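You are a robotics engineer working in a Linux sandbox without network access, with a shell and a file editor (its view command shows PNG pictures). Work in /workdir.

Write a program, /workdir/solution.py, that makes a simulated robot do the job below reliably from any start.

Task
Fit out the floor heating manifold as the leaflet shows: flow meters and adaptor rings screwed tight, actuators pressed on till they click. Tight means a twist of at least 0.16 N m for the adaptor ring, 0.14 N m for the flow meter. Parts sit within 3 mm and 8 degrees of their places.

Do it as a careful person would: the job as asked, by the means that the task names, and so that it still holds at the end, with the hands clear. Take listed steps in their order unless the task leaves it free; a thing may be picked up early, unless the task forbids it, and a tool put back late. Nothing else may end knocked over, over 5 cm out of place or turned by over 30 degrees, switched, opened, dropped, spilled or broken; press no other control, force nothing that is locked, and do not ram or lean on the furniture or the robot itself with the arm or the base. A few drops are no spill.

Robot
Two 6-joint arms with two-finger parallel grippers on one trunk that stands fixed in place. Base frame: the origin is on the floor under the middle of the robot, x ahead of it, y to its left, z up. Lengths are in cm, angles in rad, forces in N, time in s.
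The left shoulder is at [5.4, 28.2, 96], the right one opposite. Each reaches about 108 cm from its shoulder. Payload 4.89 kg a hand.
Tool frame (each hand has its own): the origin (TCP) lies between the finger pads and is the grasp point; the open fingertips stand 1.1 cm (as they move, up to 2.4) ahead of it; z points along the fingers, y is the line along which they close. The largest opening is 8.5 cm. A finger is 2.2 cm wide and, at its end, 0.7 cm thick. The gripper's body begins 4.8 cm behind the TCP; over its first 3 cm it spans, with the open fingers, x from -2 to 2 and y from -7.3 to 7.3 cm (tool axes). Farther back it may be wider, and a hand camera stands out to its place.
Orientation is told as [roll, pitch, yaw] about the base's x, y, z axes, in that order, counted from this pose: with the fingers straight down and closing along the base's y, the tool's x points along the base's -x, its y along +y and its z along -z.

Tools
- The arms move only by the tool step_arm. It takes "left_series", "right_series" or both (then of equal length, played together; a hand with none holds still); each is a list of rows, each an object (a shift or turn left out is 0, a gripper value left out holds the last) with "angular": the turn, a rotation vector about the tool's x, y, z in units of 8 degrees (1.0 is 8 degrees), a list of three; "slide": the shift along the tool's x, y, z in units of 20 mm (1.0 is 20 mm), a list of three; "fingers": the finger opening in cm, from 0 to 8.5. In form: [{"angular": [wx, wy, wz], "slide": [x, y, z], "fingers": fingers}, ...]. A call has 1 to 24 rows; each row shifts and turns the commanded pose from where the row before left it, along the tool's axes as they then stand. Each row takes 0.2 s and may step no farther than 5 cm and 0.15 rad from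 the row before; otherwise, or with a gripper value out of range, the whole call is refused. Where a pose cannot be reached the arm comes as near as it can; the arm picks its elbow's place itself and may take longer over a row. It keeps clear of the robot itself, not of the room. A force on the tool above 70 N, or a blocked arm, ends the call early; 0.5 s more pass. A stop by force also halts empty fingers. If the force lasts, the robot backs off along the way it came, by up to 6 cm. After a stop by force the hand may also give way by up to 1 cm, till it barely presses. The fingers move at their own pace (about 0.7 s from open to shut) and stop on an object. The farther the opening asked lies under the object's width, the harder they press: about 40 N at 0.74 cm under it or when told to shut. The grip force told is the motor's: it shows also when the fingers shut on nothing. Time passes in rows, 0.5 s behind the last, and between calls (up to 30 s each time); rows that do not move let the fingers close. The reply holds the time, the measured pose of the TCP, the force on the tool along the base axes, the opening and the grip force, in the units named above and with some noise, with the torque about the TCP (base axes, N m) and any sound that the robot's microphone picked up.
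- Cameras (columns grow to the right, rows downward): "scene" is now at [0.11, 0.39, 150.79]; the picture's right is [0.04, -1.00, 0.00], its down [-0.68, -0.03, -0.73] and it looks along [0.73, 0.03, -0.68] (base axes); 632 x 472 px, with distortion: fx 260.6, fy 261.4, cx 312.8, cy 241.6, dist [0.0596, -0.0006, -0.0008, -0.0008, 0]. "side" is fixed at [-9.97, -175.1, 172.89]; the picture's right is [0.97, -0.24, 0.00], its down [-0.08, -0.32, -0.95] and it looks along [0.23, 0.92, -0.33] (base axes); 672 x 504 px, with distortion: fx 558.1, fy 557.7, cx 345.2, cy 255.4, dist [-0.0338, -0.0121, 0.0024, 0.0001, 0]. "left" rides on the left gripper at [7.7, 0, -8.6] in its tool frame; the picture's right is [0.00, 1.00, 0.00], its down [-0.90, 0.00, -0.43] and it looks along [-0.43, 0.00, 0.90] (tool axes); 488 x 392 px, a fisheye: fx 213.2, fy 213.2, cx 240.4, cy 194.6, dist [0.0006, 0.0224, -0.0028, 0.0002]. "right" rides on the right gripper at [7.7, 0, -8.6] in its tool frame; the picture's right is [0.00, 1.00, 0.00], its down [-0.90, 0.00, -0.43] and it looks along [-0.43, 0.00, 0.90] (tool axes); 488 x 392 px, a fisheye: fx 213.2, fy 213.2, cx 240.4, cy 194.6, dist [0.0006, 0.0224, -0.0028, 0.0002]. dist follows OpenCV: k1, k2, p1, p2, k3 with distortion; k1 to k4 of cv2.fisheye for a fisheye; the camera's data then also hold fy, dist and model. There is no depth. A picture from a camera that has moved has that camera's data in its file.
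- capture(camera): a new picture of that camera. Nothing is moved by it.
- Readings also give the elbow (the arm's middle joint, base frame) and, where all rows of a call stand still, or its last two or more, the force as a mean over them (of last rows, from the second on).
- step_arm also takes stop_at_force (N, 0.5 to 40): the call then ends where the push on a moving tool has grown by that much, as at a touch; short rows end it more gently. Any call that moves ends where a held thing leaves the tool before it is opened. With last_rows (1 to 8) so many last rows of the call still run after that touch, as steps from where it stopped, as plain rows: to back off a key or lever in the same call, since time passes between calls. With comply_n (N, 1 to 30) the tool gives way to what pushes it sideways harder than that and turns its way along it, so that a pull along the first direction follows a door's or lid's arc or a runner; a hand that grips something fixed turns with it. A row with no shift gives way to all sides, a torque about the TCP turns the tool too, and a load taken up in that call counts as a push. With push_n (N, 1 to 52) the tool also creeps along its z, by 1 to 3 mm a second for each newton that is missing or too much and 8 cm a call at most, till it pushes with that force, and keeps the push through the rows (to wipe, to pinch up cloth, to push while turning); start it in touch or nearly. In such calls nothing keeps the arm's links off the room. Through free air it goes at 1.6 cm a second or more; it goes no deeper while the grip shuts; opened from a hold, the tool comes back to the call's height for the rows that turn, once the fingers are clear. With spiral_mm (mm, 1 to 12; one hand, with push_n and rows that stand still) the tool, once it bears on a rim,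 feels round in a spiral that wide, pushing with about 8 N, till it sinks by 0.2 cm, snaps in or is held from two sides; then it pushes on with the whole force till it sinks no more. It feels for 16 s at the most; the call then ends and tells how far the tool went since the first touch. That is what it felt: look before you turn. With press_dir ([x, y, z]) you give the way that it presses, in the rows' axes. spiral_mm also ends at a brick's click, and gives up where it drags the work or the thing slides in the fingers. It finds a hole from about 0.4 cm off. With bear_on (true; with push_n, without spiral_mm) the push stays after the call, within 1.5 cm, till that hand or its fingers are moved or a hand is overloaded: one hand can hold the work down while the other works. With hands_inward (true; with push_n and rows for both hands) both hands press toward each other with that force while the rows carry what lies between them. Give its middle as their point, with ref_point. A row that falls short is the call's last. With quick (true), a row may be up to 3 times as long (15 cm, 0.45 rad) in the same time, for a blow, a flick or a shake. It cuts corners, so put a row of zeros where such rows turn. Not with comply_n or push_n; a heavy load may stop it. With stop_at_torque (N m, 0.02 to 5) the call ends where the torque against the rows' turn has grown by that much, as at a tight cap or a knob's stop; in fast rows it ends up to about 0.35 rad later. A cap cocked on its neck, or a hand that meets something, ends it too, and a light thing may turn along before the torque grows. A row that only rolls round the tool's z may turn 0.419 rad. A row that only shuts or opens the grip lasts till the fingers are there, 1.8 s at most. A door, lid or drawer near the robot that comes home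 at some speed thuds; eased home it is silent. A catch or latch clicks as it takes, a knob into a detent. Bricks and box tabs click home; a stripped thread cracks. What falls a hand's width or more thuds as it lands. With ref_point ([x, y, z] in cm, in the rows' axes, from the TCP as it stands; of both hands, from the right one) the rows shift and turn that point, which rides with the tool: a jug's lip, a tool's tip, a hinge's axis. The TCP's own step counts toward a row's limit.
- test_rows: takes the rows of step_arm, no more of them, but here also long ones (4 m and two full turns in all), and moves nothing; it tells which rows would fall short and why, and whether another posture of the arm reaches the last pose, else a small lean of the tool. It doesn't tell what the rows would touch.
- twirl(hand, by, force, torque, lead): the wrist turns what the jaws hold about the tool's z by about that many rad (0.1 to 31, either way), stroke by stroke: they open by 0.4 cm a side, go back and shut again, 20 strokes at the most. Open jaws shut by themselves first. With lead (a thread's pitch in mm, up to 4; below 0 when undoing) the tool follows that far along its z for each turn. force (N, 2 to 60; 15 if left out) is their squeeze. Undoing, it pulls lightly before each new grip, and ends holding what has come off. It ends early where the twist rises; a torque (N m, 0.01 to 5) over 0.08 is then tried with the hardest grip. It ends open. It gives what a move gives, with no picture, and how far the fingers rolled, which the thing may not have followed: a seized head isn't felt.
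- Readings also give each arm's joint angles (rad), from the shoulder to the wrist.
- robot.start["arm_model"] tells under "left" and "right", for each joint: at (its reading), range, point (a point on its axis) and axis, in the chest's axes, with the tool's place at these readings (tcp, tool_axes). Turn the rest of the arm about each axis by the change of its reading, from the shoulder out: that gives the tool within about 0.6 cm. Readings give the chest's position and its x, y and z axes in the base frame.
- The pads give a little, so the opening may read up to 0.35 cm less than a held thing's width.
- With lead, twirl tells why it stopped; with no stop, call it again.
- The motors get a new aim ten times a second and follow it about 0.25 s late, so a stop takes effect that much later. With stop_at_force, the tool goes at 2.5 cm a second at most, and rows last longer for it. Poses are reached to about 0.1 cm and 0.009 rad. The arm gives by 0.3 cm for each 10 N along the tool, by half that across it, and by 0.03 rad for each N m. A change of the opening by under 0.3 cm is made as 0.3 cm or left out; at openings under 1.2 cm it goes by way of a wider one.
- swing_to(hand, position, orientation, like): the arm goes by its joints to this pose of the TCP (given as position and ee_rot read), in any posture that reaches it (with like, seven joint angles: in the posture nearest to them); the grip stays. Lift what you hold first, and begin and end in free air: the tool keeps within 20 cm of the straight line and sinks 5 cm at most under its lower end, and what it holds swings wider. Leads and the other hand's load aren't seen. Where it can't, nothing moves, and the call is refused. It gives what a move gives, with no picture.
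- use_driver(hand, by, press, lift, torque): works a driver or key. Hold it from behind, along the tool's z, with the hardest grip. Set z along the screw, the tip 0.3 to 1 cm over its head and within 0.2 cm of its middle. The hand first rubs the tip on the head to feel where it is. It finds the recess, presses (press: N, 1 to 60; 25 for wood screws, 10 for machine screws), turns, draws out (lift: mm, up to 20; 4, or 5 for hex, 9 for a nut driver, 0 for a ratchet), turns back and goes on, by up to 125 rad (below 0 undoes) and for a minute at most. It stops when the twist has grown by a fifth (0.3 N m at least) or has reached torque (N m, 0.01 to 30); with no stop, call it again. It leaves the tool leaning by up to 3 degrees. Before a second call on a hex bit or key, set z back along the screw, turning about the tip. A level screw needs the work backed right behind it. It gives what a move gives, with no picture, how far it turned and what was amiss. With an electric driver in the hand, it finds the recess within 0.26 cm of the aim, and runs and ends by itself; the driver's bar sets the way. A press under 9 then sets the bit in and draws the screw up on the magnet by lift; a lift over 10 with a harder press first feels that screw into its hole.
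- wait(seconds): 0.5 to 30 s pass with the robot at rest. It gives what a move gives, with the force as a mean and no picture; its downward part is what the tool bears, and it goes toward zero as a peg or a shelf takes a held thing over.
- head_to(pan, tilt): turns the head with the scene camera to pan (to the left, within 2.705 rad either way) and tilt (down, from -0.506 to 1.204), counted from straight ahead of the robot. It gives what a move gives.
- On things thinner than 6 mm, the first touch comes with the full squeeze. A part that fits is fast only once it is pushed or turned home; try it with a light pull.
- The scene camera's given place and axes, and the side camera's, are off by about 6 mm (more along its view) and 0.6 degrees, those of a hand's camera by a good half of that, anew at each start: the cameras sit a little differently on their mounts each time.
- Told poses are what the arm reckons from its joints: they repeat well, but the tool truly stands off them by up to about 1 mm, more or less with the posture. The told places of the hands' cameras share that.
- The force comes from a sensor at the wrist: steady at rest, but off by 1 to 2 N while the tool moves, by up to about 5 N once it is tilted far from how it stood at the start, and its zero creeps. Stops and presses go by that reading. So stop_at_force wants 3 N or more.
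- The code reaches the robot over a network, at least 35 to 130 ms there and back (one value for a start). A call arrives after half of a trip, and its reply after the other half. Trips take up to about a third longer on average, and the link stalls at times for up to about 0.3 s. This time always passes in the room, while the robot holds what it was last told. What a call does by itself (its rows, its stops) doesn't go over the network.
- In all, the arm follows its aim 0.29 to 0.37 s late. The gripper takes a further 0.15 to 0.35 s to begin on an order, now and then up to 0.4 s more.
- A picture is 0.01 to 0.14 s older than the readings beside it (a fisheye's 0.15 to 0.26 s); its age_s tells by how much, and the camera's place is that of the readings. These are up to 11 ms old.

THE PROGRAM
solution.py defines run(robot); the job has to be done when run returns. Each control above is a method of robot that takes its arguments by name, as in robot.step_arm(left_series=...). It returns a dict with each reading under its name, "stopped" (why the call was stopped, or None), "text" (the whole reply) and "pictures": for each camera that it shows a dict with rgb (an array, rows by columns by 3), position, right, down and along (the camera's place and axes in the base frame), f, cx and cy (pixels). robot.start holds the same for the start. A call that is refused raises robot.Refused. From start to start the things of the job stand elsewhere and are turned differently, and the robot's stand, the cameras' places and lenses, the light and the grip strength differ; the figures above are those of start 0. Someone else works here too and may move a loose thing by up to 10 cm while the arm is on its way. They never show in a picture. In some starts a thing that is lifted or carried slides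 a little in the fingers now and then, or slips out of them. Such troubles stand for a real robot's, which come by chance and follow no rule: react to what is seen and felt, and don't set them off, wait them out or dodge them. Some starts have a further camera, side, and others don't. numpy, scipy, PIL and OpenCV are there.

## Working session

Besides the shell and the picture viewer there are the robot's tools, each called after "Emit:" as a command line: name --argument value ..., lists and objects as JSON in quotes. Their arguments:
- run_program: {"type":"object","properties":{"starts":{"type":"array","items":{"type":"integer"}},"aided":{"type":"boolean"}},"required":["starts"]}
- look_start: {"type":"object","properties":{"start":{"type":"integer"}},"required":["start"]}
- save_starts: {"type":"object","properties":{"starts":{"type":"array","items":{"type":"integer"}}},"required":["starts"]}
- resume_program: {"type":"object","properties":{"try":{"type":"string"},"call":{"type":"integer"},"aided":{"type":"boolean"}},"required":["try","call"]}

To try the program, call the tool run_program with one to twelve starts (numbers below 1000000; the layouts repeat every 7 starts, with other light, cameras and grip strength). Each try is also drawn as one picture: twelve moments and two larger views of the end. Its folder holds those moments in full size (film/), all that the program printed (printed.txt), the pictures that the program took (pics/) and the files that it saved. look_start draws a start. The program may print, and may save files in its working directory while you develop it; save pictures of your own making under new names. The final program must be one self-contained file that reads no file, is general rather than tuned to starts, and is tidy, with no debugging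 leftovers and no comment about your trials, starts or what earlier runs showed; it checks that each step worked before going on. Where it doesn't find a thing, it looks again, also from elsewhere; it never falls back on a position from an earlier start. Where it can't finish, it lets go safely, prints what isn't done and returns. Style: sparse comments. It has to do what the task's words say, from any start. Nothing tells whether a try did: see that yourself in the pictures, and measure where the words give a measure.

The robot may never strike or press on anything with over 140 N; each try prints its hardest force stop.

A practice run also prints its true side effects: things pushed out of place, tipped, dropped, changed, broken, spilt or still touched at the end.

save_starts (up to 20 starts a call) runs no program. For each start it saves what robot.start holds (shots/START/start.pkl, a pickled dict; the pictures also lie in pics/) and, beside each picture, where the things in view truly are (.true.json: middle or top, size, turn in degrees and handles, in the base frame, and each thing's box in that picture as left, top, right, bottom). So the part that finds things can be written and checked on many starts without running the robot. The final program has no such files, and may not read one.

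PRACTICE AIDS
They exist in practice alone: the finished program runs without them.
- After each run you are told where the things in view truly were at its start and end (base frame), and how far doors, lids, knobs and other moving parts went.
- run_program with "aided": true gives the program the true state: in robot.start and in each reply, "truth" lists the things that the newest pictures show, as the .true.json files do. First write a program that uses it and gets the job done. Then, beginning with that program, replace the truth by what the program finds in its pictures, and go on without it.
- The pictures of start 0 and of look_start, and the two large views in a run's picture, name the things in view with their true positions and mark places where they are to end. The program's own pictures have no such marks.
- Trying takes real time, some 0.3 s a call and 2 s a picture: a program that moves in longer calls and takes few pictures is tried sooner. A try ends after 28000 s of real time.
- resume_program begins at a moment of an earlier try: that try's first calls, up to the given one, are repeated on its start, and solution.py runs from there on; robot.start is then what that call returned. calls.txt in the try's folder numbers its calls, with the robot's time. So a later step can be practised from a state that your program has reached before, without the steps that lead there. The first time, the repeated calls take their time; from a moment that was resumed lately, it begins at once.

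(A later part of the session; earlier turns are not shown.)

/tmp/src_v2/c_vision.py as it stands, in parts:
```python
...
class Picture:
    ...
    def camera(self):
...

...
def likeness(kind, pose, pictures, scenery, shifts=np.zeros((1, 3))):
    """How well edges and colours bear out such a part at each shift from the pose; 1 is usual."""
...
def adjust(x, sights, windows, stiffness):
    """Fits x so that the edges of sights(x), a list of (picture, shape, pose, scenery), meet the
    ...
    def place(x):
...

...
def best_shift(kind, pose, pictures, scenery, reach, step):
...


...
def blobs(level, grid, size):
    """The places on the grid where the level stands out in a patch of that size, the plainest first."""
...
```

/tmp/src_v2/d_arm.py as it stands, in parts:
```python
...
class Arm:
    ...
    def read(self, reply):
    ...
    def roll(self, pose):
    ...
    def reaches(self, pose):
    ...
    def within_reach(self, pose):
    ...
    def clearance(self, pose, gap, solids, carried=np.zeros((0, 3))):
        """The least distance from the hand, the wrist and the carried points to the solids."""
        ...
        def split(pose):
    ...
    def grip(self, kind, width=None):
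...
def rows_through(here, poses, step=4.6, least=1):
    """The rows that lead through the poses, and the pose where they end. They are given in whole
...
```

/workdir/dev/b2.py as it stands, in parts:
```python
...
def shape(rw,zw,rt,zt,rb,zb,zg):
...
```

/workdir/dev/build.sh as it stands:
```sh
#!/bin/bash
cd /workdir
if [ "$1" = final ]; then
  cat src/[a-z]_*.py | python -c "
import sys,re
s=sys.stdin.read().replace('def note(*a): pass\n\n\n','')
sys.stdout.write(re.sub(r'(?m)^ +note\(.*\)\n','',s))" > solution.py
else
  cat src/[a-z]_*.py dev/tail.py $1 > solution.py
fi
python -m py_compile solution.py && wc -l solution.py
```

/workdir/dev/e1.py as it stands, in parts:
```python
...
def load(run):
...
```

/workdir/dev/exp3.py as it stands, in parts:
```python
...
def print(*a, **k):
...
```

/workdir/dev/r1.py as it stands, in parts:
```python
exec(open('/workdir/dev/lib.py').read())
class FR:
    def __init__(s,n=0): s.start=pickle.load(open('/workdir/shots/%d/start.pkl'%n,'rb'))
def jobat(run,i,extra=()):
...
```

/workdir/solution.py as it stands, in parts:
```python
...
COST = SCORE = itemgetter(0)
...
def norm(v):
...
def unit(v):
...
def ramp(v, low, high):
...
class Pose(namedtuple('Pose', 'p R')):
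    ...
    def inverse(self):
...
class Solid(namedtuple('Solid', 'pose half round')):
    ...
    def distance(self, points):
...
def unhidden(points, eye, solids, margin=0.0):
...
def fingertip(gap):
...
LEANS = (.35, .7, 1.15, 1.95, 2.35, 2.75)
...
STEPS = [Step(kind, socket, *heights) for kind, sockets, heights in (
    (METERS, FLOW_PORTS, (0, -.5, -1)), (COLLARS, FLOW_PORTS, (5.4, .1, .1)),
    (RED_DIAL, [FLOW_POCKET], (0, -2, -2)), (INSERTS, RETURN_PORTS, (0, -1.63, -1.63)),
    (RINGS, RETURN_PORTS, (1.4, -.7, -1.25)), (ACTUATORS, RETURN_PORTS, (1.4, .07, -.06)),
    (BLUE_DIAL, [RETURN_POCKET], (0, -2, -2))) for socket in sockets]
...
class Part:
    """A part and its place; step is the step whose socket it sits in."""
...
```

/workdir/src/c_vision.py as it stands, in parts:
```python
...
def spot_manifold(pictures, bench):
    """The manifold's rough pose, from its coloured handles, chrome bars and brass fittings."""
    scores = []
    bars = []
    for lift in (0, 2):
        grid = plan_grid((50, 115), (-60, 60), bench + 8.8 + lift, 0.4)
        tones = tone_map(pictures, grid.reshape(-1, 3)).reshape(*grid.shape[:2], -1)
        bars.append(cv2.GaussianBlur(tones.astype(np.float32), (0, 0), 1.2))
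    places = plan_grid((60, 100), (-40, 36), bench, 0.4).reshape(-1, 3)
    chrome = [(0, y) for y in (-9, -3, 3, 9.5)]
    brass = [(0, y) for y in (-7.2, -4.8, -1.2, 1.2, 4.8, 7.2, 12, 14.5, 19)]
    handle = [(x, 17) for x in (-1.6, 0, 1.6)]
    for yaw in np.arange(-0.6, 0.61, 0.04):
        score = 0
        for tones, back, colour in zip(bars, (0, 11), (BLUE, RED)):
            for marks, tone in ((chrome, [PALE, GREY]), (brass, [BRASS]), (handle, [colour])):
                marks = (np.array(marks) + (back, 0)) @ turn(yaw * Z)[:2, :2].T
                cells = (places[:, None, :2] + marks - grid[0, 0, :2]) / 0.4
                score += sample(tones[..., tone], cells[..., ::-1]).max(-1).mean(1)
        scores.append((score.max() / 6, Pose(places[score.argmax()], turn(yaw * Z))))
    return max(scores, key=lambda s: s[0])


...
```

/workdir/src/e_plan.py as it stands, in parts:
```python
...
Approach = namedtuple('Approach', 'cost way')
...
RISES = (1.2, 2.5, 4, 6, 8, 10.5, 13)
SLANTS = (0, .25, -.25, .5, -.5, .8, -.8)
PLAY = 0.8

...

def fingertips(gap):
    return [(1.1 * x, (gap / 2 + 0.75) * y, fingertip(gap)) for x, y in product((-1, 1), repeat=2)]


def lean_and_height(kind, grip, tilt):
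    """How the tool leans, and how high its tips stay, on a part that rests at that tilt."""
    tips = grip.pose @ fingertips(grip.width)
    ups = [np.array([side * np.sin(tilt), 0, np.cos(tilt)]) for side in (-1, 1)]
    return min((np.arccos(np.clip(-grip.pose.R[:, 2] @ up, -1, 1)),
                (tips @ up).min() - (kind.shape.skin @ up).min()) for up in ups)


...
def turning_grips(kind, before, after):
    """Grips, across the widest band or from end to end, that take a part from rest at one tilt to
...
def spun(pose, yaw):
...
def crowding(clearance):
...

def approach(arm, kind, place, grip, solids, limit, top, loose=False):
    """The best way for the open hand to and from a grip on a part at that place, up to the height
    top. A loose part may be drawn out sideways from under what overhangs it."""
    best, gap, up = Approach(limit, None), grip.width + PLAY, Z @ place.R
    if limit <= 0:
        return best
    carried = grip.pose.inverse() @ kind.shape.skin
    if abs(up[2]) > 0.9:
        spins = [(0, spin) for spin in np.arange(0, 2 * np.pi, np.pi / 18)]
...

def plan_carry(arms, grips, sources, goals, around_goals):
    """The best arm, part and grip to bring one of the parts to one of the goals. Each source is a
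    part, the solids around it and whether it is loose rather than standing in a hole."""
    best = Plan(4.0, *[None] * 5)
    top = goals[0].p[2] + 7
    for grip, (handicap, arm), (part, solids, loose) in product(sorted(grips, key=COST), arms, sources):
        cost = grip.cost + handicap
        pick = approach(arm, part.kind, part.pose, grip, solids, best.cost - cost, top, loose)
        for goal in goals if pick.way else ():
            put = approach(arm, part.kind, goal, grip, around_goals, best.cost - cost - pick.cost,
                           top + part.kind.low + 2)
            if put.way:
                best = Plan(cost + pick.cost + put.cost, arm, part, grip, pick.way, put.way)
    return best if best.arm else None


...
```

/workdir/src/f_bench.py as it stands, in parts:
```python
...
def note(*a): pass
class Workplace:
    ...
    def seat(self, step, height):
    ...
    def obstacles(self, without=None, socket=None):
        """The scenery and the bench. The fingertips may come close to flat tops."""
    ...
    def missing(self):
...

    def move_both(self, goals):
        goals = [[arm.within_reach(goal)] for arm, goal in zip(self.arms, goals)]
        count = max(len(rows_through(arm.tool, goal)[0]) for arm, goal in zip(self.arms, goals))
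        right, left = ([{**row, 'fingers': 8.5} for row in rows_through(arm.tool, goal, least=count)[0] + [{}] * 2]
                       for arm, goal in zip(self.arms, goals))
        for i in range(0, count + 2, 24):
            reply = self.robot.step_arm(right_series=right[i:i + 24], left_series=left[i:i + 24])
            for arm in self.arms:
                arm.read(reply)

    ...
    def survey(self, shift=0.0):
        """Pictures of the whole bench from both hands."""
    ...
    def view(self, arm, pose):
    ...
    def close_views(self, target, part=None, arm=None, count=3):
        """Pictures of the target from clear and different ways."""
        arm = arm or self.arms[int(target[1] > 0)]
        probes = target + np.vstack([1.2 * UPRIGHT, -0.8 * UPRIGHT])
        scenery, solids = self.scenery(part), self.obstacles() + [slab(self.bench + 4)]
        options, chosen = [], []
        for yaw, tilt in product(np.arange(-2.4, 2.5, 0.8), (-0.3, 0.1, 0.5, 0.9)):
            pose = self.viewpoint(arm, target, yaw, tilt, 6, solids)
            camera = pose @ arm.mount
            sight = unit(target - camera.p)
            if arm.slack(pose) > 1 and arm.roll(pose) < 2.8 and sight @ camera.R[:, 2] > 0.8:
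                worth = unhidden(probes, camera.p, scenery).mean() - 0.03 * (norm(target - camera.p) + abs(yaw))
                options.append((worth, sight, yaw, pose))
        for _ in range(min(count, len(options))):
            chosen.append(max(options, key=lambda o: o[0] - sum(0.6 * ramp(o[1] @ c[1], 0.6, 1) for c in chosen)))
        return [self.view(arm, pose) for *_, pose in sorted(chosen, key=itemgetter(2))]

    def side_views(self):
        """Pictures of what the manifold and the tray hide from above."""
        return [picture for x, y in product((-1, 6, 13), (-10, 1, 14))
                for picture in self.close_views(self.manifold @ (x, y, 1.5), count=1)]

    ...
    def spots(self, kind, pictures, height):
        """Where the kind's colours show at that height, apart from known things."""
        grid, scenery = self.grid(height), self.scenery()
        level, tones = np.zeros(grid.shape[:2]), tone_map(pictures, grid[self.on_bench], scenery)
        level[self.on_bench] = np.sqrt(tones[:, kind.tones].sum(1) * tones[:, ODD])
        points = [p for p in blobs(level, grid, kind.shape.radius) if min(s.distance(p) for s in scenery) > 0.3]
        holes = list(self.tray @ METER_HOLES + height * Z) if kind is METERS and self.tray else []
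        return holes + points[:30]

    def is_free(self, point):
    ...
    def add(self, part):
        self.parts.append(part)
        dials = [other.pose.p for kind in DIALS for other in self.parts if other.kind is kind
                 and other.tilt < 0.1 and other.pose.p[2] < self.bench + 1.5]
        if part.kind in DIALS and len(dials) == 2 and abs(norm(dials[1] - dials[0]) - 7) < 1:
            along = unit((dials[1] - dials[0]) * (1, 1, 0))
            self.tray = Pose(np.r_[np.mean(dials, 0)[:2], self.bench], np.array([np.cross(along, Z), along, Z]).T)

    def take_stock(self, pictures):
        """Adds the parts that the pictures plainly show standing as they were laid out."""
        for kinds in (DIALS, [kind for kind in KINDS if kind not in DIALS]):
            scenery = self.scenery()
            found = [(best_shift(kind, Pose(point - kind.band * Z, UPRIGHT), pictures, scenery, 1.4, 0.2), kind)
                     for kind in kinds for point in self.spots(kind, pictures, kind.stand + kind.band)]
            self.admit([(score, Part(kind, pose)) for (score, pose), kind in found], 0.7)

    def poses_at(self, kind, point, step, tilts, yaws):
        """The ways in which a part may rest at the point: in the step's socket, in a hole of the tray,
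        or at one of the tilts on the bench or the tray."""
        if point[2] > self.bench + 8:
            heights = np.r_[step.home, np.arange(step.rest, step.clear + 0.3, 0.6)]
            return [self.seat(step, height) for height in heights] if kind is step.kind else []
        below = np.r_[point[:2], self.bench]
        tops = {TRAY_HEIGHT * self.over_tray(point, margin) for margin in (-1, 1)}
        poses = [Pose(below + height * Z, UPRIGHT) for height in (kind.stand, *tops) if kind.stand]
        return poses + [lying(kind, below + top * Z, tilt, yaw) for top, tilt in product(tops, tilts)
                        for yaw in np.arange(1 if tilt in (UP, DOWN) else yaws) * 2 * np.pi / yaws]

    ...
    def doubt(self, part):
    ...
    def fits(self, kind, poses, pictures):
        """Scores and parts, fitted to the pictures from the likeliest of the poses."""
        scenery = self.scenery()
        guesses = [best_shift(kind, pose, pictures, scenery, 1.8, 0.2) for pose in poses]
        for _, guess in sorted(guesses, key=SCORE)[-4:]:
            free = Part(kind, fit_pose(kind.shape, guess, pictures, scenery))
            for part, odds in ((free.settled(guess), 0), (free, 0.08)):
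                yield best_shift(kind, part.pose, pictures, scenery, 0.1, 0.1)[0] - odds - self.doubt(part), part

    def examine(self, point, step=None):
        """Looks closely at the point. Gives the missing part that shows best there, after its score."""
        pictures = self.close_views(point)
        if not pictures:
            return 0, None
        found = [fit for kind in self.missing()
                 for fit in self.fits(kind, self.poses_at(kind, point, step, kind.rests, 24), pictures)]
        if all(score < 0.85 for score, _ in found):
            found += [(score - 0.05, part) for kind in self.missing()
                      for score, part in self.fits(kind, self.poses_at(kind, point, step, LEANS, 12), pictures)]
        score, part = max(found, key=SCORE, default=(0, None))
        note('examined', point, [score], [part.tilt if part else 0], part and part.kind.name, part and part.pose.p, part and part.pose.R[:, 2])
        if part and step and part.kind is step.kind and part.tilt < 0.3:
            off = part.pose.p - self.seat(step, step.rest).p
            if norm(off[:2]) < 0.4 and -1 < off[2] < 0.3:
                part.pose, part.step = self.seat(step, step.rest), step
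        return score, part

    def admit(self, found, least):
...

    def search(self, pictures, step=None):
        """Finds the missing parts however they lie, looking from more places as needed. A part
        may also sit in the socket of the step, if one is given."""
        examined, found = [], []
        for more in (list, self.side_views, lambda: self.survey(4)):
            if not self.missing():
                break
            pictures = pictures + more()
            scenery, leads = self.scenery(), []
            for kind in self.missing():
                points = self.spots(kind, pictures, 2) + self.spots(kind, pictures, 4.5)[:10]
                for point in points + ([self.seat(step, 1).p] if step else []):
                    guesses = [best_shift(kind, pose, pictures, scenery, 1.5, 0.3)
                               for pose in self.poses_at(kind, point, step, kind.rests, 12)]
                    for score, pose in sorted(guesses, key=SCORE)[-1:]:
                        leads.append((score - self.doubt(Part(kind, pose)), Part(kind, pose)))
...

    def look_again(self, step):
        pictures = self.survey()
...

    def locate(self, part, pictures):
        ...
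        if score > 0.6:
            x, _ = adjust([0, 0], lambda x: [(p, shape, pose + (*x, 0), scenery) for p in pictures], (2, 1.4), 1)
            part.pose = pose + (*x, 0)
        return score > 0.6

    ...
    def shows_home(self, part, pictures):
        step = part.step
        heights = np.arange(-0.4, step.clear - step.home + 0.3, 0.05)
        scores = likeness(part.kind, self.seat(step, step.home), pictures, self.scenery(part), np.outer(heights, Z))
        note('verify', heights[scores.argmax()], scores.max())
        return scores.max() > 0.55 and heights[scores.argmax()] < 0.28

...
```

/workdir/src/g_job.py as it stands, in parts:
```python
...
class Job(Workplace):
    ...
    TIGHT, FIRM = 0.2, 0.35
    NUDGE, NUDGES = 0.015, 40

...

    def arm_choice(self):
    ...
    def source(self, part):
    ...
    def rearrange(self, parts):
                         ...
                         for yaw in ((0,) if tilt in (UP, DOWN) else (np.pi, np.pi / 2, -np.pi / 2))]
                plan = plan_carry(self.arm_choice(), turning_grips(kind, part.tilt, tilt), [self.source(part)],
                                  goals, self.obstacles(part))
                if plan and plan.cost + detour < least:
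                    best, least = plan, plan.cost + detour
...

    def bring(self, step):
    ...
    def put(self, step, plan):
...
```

```bash
cd /workdir; python - <<'EOF'
def sub(p,a,b):
    s=open(p).read(); assert s.count(a)==1,(p,a,s.count(a)); open(p,'w').write(s.replace(a,b))
def between(p,a,b,new):
    s=open(p).read(); i=s.index(a); j=s.index(b,i); open(p,'w').write(s[:i]+new+s[j:])
e='src/e_plan.py'; f='src/f_bench.py'; g='src/g_job.py'; c='src/c_vision.py'; d='src/d_arm.py'
between(e,'def fingertips(gap)','def lean_and_height','''def fingertips(width):
    return [(1.1 * x, (width / 2 + 1) * y, fingertip(width)) for x, y in product((-1, 1), repeat=2)]


''')
between(e,'def approach(','def plan_carry','''def poses_round(arm, kind, place, grip, slants):
    """Costs and poses of the tool for a grip, round the part's axis. On a part that lies, the jaws
    stay level or take those of the slants that keep the fingertips off the top under it."""
    up, floor = Z @ place.R, (place @ kind.shape.skin)[:, 2].min()
    spins = product([0], np.arange(36) * np.pi / 18) if abs(up[2]) > 0.9 else product(slants, (0, np.pi))
    options = []
    for slant, spin in spins:
        tool = spun(place, np.arctan2(up[1], up[0]) + spin + slant) @ grip.pose
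        if not slant or (tool @ fingertips(grip.width))[:, 2].min() > floor + 0.2:
            options.append((1.5 * abs(slant) + 0.12 * arm.roll(tool), tool))
    return sorted(options, key=COST)


def approach(arm, kind, place, grip, solids, limit, top, loose=False):
    """The best way for the open hand to and from a grip on a part at that place, up to the height
    top. A loose part may be drawn out sideways from under what overhangs it."""
    best, gap = Approach(limit, None), grip.width + PLAY
    if limit <= 0:
        return best
    carried = grip.pose.inverse() @ kind.shape.skin
    for cost, tool in poses_round(arm, kind, place, grip, SLANTS if loose else [0]):
        if cost >= best.cost:
            break
        if not (arm.reaches(tool) and arm.reaches(tool + max(top - tool.p[2], 0) * Z)):
            continue
        snug, sideways = arm.clearance(tool, gap, solids), unit(np.cross(tool.R[:, 1], Z))
        for shift in SHIFTS if loose else [0]:
            way = [tool, tool + (shift * sideways + 0.3 * Z)] if shift else [tool]
            least, base = snug, cost + 0.1 * abs(shift)
            for rise in (0, *RISES) if shift else RISES:
                raised = way[-1] + rise * Z
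                if base + crowding(least) >= best.cost or (shift and rise < 7 and not arm.reaches(raised)):
                    break
                least = min(least, arm.clearance(raised, gap, solids))
                if loose:
                    least = min(least, 0.25 + min(s.distance(raised @ carried).min() for s in solids))
            else:
                if base + crowding(least) < best.cost:
                    best = Approach(base + crowding(least), way)
    return best


''')
sub(e,"SLANTS = (0, .25, -.25, .5, -.5, .8, -.8)\n","SHIFTS = (0, 1, -1, 2.2, -2.2, 4, -4)\nSLANTS = (0, .25, -.25, .5, -.5, .8, -.8)\n")
between(f,'    def move_both','        for i in range(0, count + 2','''    def move_both(self, goals):
        moves = [(arm.tool, [arm.within_reach(goal)]) for arm, goal in zip(self.arms, goals)]
        count = max(len(rows_through(*move)[0]) for move in moves)
        right, left = ([{**row, 'fingers': 8.5} for row in rows_through(*move, least=count)[0] + [{}] * 2]
                       for move in moves)
''')
between(f,"                worth = unhidden(probes","    def side_views",'''                effort = 0.03 * (norm(target - camera.p) + abs(yaw))
                options.append(View(unhidden(probes, camera.p, scenery).mean() - effort, sight, yaw, pose))

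        def gain(view):
            return view.worth - sum(0.6 * ramp(view.sight @ other.sight, 0.6, 1) for other in chosen)

        for _ in range(min(count, len(options))):
            chosen.append(max(options, key=gain))
        return [self.view(arm, view.pose) for view in sorted(chosen, key=lambda view: view.yaw)]

''')
sub(f,"def note(*a): pass\n\n\n","def note(*a): pass\n\n\nView = namedtuple('View', 'worth sight yaw pose')\n\n\n")
sub(f,"""        points = [p for p in blobs(level, grid, kind.shape.radius) if min(s.distance(p) for s in scenery) > 0.3]
""","""        points = [point for point in blobs(level, grid, kind.shape.radius)
                  if min(s.distance(point) for s in scenery) > 0.3]
""")
sub(f,"""            self.tray = Pose(np.r_[np.mean(dials, 0)[:2], self.bench], np.array([np.cross(along, Z), along, Z]).T)
""","""            axes = np.array([np.cross(along, Z), along, Z]).T
            self.tray = Pose(np.r_[np.mean(dials, 0)[:2], self.bench], axes)
""")
between(f,"            scenery = self.scenery()\n            found = [(best_shift","    def poses_at",'''            scenery, found = self.scenery(), []
            for kind in kinds:
                for point in self.spots(kind, pictures, kind.stand + kind.band):
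                    guess = Pose(point - kind.band * Z, UPRIGHT)
                    score, pose = best_shift(kind, guess, pictures, scenery, 1.4, 0.2)
                    found.append((score, Part(kind, pose)))
            self.admit(found, 0.7)

''')
sub(f,"""                yield best_shift(kind, part.pose, pictures, scenery, 0.1, 0.1)[0] - odds - self.doubt(part), part
""","""                score, _ = best_shift(kind, part.pose, pictures, scenery, 0.1, 0.1)
                yield score - odds - self.doubt(part), part
""")
between(f,"        found = [fit for kind in self.missing()","        score, part = max(found",'''        found = []
        for kind in self.missing():
            found += self.fits(kind, self.poses_at(kind, point, step, kind.rests, 24), pictures)
        if all(score < 0.85 for score, _ in found):
            for kind in self.missing():
                leaning = self.fits(kind, self.poses_at(kind, point, step, LEANS, 12), pictures)
                found += [(score - 0.05, part) for score, part in leaning]
''')
sub(f,"""            x, _ = adjust([0, 0], lambda x: [(p, shape, pose + (*x, 0), scenery) for p in pictures], (2, 1.4), 1)
""","""            x, _ = adjust([0, 0], lambda x: [(picture, shape, pose + (*x, 0), scenery)
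                                             for picture in pictures], (2, 1.4), 1)
""")
sub(f,"""        step = part.step
        heights = np.arange(-0.4, step.clear - step.home + 0.3, 0.05)
        scores = likeness(part.kind, self.seat(step, step.home), pictures, self.scenery(part), np.outer(heights, Z))
""","""        step, scenery = part.step, self.scenery(part)
        heights = np.arange(-0.4, step.clear - step.home + 0.3, 0.05)
        scores = likeness(part.kind, self.seat(step, step.home), pictures, scenery, np.outer(heights, Z))
""")
between(f,"    def search(","    def look_again",'''    def leads(self, pictures, step):
        """Scores and rough guesses for the missing parts, the likeliest first."""
        scenery, leads = self.scenery(), []
        for kind in self.missing():
            points = self.spots(kind, pictures, 2) + self.spots(kind, pictures, 4.5)[:10]
            for point in points + ([self.seat(step, 1).p] if step else []):
                guesses = [best_shift(kind, pose, pictures, scenery, 1.5, 0.3)
                           for pose in self.poses_at(kind, point, step, kind.rests, 12)]
                if guesses:
                    score, pose = max(guesses, key=SCORE)
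                    leads.append((score - self.doubt(Part(kind, pose)), Part(kind, pose)))
        note('candidates', [f[0] for f in sorted(leads, key=SCORE)[-5:]])
        return sorted(leads, key=SCORE, reverse=True)

    def search(self, pictures, step=None):
        """Finds the missing parts however they lie, looking from more places as needed. A part
        may also sit in the socket of the step, if one is given."""
        examined, found = [], []
        for more in (list, self.side_views, lambda: self.survey(4)):
            if not self.missing():
                break
            pictures = pictures + more()
            limit = len(examined) + len(STEPS) - len(self.parts) + 2
            for score, part in self.leads(pictures, step):
                fresh = all(norm(part.middle - point) > 2 for point in examined) and self.is_free(part.middle)
                if score > 0.3 and fresh and part.kind in self.missing() and len(examined) < limit:
                    examined.append(part.middle)
                    found.append(self.examine(part.middle, step))
                    self.admit(found, 0.75)
                    if SCORE(found[-1]) < 0.5:
                        self.refuted.append(part)
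        self.admit(found, 0.5)

''')
sub(g,"""                plan = plan_carry(self.arm_choice(), turning_grips(kind, part.tilt, tilt), [self.source(part)],
                                  goals, self.obstacles(part))
""","""                grips = turning_grips(kind, part.tilt, tilt)
                plan = plan_carry(self.arm_choice(), grips, [self.source(part)], goals, self.obstacles(part))
""")
sub(g,"NUDGE, NUDGES = 0.015, 40","NUDGE, NUDGES = 0.015, 50")
sub(c,"""    scores = []
    bars = []
""","""    scores, bars = [], []
""")
sub(c,"return max(scores, key=lambda s: s[0])","return max(scores, key=SCORE)")
EOF
dev/build.sh final; awk 'length>110{print FNR": "$0}' solution.py; python dev/r2.py; python dev/e4.py; sed -n '/^# -* finding the way/,$p' solution.py | sed -n 1,140p
```

```text
1480 solution.py
# ---------------------------------------------------------------- finding the way about the bench

View = namedtuple('View', 'worth sight yaw pose')


class Workplace:
    """What stands where on the bench, and how the hands get about and look."""

    def __init__(self, robot):
        self.robot = robot
        self.arms = [Arm(robot, 'right'), Arm(robot, 'left')]
        self.manifold = self.tray = self.on_bench = self.active = None
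        self.parts, self.refuted = [], []

    @property
    def bench(self):
        return self.manifold.p[2] if self.manifold else BENCH_HEIGHT

    def grid(self, height):
        return plan_grid((45, 107), (-75, 66), self.bench + height, 0.5)

    def seat(self, step, height):
        return self.manifold @ Pose(step.socket + height * Z, UPRIGHT)

    def scenery(self, without=None):
        solids = [s.at(self.manifold) for s in MANIFOLD] + ([TRAY.at(self.tray)] if self.tray else [])
        return solids + [s for part in self.parts if part is not without for s in part.solids]

    def obstacles(self, without=None, socket=None):
        """The scenery and the bench. The fingertips may come close to flat tops."""
        solids = [s.at(self.manifold) for s in MANIFOLD
                  if socket is None or norm((s.pose.p - socket)[:2]) > 0.1 or not s.round]
        solids += [TRAY.at(self.tray + -0.5 * Z)] if self.tray else []
        solids.append(slab(self.bench - 0.5))
        return solids + [s for part in self.parts if part is not without for s in part.solids]

    def over_tray(self, point, margin=0.0):
        return bool(self.tray) and TRAY.at(self.tray).distance(np.r_[point[:2], self.bench + 1.3]) < margin

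    def missing(self):
        counts = Counter(step.kind.name for step in STEPS) - Counter(part.kind.name for part in self.parts)
        return [kind for kind in KINDS if kind.name in counts]

    # -------- moving

    def parking(self, arm):
        return Pose(np.array([52, -48 * arm.sign, self.bench + 32]), attitude(0, 0))

    def use(self, arm):
        if self.active not in (None, arm):
            self.travel(self.active, self.parking(self.active))
        self.active = arm

    def travel(self, arm, goal, fingers=None):
        """Takes the hand up, across and down to the goal."""
        solids = self.obstacles() + [slab(self.bench + 7.5)]
        here, gap = arm.tool, max(arm.gap, fingers or 0)
        carried = arm.hold @ arm.load.kind.shape.skin if arm.load else np.zeros((0, 3))
        for height in np.arange(min(here.p[2], goal.p[2], self.bench + 38), self.bench + 40, 1.5):
            across = arm.between(*(p + max(height - p.p[2], 0) * Z for p in (here, goal)))
            if all(arm.clearance(pose, gap, solids, carried) > 1.2 for pose in across):
                break
        if norm(across[0].p - here.p) < 0.1:
            across = across[1:]
        elif gap > arm.gap + 0.3:
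            arm.move(across[:1], rest=0)
            across = across[1:]
        arm.move(across + [goal] * bool(norm(across[-1].p - goal.p) > 0.01), fingers)
        if arm.stopped or norm(arm.tool.p - goal.p) > 1:
            raise Trouble(f'the {arm.side} hand did not get through')

    def move_both(self, goals):
        moves = [(arm.tool, [arm.within_reach(goal)]) for arm, goal in zip(self.arms, goals)]
        count = max(len(rows_through(*move)[0]) for move in moves)
        right, left = ([{**row, 'fingers': 8.5} for row in rows_through(*move, least=count)[0] + [{}] * 2]
                       for move in moves)
        for i in range(0, count + 2, 24):
            reply = self.robot.step_arm(right_series=right[i:i + 24], left_series=left[i:i + 24])
            for arm in self.arms:
                arm.read(reply)

    # -------- looking

    def survey(self, shift=0.0):
        """Pictures of the whole bench from both hands."""
        self.use(None)
        pictures = []
        for x, y, z, yaw, tilt in ((73, 43, 25, 0, 0), (90, 43, 24, 0, .1), (90, 19, 24, 0, .1),
                                   (74, 17, 27, 0, 0), (84, 20, 25, 1.5, 0)):
            self.move_both([Pose(np.array([x + shift, (shift - y) * arm.sign, self.bench + z]),
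                                 attitude(yaw * arm.sign, tilt)) for arm in self.arms])
            pictures += [arm.look() for arm in self.arms]
        self.move_both([self.parking(arm) for arm in self.arms])
        return pictures

    def viewpoint(self, arm, target, yaw, tilt, distance, solids):
        axes = attitude(arm.heading(target) + yaw, tilt)
        pose = arm.within_reach(Pose(target - distance * axes[:, 2], axes))
        while arm.clearance(pose, 8.5, solids) < 2.5:
            pose = arm.within_reach(pose + 1.5 * Z)
        return pose

    def view(self, arm, pose):
        self.use(arm)
        self.travel(arm, pose, 8.5)
        return arm.look()

    def close_views(self, target, part=None, arm=None, count=3):
        """Pictures of the target from clear and different ways."""
        arm = arm or self.arms[int(target[1] > 0)]
        probes = target + np.vstack([1.2 * UPRIGHT, -0.8 * UPRIGHT])
        scenery, solids = self.scenery(part), self.obstacles() + [slab(self.bench + 4)]
        options, chosen = [], []
        for yaw, tilt in product(np.arange(-2.4, 2.5, 0.8), (-0.3, 0.1, 0.5, 0.9)):
            pose = self.viewpoint(arm, target, yaw, tilt, 6, solids)
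            camera = pose @ arm.mount
            sight = unit(target - camera.p)
            if arm.slack(pose) > 1 and arm.roll(pose) < 2.8 and sight @ camera.R[:, 2] > 0.8:
                effort = 0.03 * (norm(target - camera.p) + abs(yaw))
                options.append(View(unhidden(probes, camera.p, scenery).mean() - effort, sight, yaw, pose))

        def gain(view):
            return view.worth - sum(0.6 * ramp(view.sight @ other.sight, 0.6, 1) for other in chosen)

        for _ in range(min(count, len(options))):
            chosen.append(max(options, key=gain))
        return [self.view(arm, view.pose) for view in sorted(chosen, key=lambda view: view.yaw)]

    def side_views(self):
        """Pictures of what the manifold and the tray hide from above."""
        return [picture for x, y in product((-1, 6, 13), (-10, 1, 14))
                for picture in self.close_views(self.manifold @ (x, y, 1.5), count=1)]

    # -------- finding things

    def calibrate(self, arm, overview):
        target = self.manifold @ (3, np.clip(-40 * arm.sign - self.manifold.p[1], -3, 6), 9.6)
        views = ((0, .75, 7), (0, 0, 6), (-1.5, 0, 7), (1.5, 0, 7), (.6, .5, 6), (-.6, .5, 8))
        pictures = [self.view(arm, self.viewpoint(arm, target, -yaw * arm.sign, *rest, self.obstacles()))
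                    for yaw, *rest in views]Traceback (most recent call last):
  File "/workdir/dev/r2.py", line 8, in <module>
    J,P=jobat(run,i); part=Part(kind,Pose(np.array(p),axes(z))); J.parts.append(part); J.pick=stop
        ~~~~~^^^^^^^
  File "<string>", line 5, in jobat
  File "/workdir/src/g_job.py", line 17, in __init__
    self.setbacks = (Trouble, robot.Refused, ValueError)
                              ^^^^^^^^^^^^^
AttributeError: 'FR' object has no attribute 'Refused'
Traceback (most recent call last):
  File "/workdir/dev/e4.py", line 5, in <module>
    J,P=jobat(run,idx[-1],idx); Q=[P[i] for i in idx]
        ~~~~~^^^^^^^^^^^^^^^^^
  File "<string>", line 5, in jobat
  File "/workdir/src/g_job.py", line 17, in __init__
    self.setbacks = (Trouble, robot.Refused, ValueError)
                              ^^^^^^^^^^^^^
AttributeError: 'FR' object has no attribute 'Refused'
```

```bash
cd /workdir; sed -i "s/^class FR:/class FR:\n    Refused=KeyError/" dev/r1.py; python dev/r2.py | grep -v "^    [0-9]"; python dev/e4.py; cat > /tmp/mv.py <<'EOF'
import glob,re,numpy as np
for f in sorted(glob.glob('/workdir/runs/0[12]*/notes.txt')):
    L=open(f).read().split('\n'); first={}
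    found=[]
    for i,l in enumerate(L):
        m=re.search(r' found (.*?) \[(.*?)\]',l)
        if m: found.append((i,m[1],np.array(m[2].split(),float)))
    for i,l in enumerate(L):
        m=re.search(r'TROUBLE the (?:fingers missed the (.*)|(.*) is no longer)',l)
        if m and not any('DROP' in x for x in L[:i]):
            k=m[1] or m[2]; new=[p for j,n,p in found if j>i and n==k][:1]
            old=[p for j,n,p in found if j<i and n==k]
            if new and old:
                o=min(old,key=lambda p:np.linalg.norm(p-new[0])); print(f.split('/')[-2],k,o.round(1),(new[0]-o).round(1))
EOF
python /tmp/mv.py
```

```text
018_start30 flow meter
    rearrange 1.56 1.57 right 0.99 2.48 0.25 0.01 [ 70.98 -37.    77.22]
    jaws [-0.28  0.93  0.25] z [-0.07  0.24 -0.97] 1
018_start30 flow meter
    rearrange 1.59 1.57 right 1.12 6.4 0.15 0.15 [ 70.78 -40.15  76.61]
    jaws [-0.07  1.   -0.02] z [ 0.15 -0.01 -0.99] 1
018_start30 valve insert
no valve insert can be got at
018_start30 valve insert
    rearrange 1.49 1.57 left 1.05 3 0.08 0.0 [70.6  29.56 76.92]
    jaws [-0.78  0.62 -0.08] z [ 0.06 -0.05 -1.  ] 1
018_start32 flow meter
    rearrange 1.55 1.57 right 1.17 2.48 0.25 0.01 [ 70.98 -43.    77.24]
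    jaws [0.2  0.95 0.25] z [ 0.04  0.24 -0.97] 2
018_start28 valve insert
    rearrange 1.51 1.57 left 0.68 2.08 0.05 0.01 [71.   55.02 76.73]
    jaws [ 0.49  0.87 -0.  ] z [ 0.04 -0.02 -1.  ] 1
021_start41 blue thermometer
    rearrange 0.9 0.92 right 2.46 3.95 1.07 1.03 [ 71.   -32.65  76.83]
    jaws [ 0.64 -0.75 -0.19] z [ 0.6   0.64 -0.48] 1
021_start46 valve insert
    rearrange 1.43 1.57 left 2.77 3 0.21 0.15 [71.49 29.56 77.15]
    jaws [-0.    0.99 -0.14] z [ 0.15 -0.14 -0.98] 1
018_start28 (164, 165, 166) ['red thermometer'] (93, -26, 77.9)
    examined [ 93.  -26.   77.9] [1.02] [0.77] red thermometer [ 92.77 -27.09  76.43] [0.13 0.69 0.72]
   2.3s
018_start28 (623, 624, 625) ['blue thermometer'] (90.2, -17.6, 75.8)
    examined [ 90.2 -17.6  75.8] [0.78] [2.22] blue thermometer [ 88.66 -17.28  77.46] [ 0.78 -0.18 -0.61]
   5.2s
018_start30 (244, 245, 246) ['red thermometer'] [ 71.99 -36.97  76.32]
    examined [ 71.99 -36.97  76.32] [0.91] [1.56] red thermometer [ 73.78 -37.14  75.95] [-1.   -0.    0.01]
   2.4s
012_start18 actuator [88.5 10.5 73.9] [2.4 5.  0. ]
012_start18 valve insert [84.2  4.3 73.9] [0. 0. 0.]
012_start19 actuator [90.1 21.6 73.9] [-0.9  5.7  0. ]
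016_start24 actuator [88.9 24.  74. ] [ 5.  -3.3  0. ]
016_start3 adaptor ring [72.1 17.7 73.9] [3.5 6.7 0. ]
020_start35 locking collar [ 73.  -26.3  74. ] [ 0.5 -3.   0. ]
```

```bash
cd /workdir; cat > dev/r4.py <<'EOF'
exec(open('/workdir/dev/r1.py').read().split("if __name__")[0])
from multiprocessing import Pool
def note(*a): pass
class Done(Exception): pass
def one(run):
    rng=np.random.default_rng(1); out=[]; n=0
    L=pickle.load(open('/workdir/runs/%s/log.pkl'%run,'rb'))
    i=next(i for i,c in enumerate(L) if len(c.get('parts',()))==17 and c['tray']); del L
    J,P=jobat(run,i); base=[(p.kind,p.pose) for p in J.parts]
    t=time.time()
    while n<150 and time.time()-t<120:
        J.parts=[Part(*b) for b in base]; k=rng.choice([3,4,5,7,8,9,10,11,12,13,14,15])
        for step in STEPS[:k]:
            p=[p for p in J.parts if p.kind is step.kind and not p.step]; p=p[rng.integers(len(p))]; p.step=step; p.pose=J.seat(step,step.home)
        step=STEPS[k]; c=[p for p in J.parts if p.kind is step.kind and not p.step]; part=c[rng.integers(len(c))]
        a=rng.uniform(0,6.283); part.pose=part.pose+rng.uniform(3,10)*np.array([np.cos(a),np.sin(a),0])
        pts=part.pose@part.kind.shape.skin
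        room=min(s.distance(pts).min() for s in J.scenery(part))
        if room<0.3: continue
        n+=1
        for p in c:
            if p is not part: p.step='x'
        got=[]
        def stop(plan): got.append(plan); raise Done
        J.pick=stop
        try: J.bring(step)
        except Done:
            if norm(got[0].put[0].p[:2]-J.seat(step,0).p[:2])>5: out.append(('re',part.kind.name,(J.manifold.inverse()@part.pose.p).round(1)[:2].tolist(),round(room,1)))
        except Trouble: out.append(('FAIL',part.kind.name,(J.manifold.inverse()@part.pose.p).round(1)[:2].tolist(),round(room,1)))
    return run,n,out
if __name__=='__main__':
    for run,n,out in Pool(2).map(one,['020_start%d'%s for s in range(33,40)]):
        print(run,n,sum(o[0]=='re' for o in out)); [print('   ',o) for o in out if o[0]=='FAIL']
EOF
timeout 570 python dev/r4.py | sed 's/np.float64//g'
```

```text
020_start33 56 0
    ('FAIL', 'valve insert', [0.6, 11.9], (1.2))
    ('FAIL', 'valve insert', [0.9, 14.2], (1.6))
020_start34 117 0
    ('FAIL', 'valve insert', [3.4, 14.3], (2.3))
020_start35 54 1
    ('FAIL', 'adaptor ring', [1.8, 15.8], (2.7))
020_start36 150 1
    ('FAIL', 'actuator', [10.7, 13.1], (1.3))
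020_start37 137 0
    ('FAIL', 'valve insert', [3.7, 14.4], (2.4))
020_start38 108 0
    ('FAIL', 'adaptor ring', [1.0, 15.2], (2.7))
020_start39 33 0
    ('FAIL', 'valve insert', [1.4, 16.7], (1.7))
    ('FAIL', 'adaptor ring', [-1.4, 16.9], (1.9))
```

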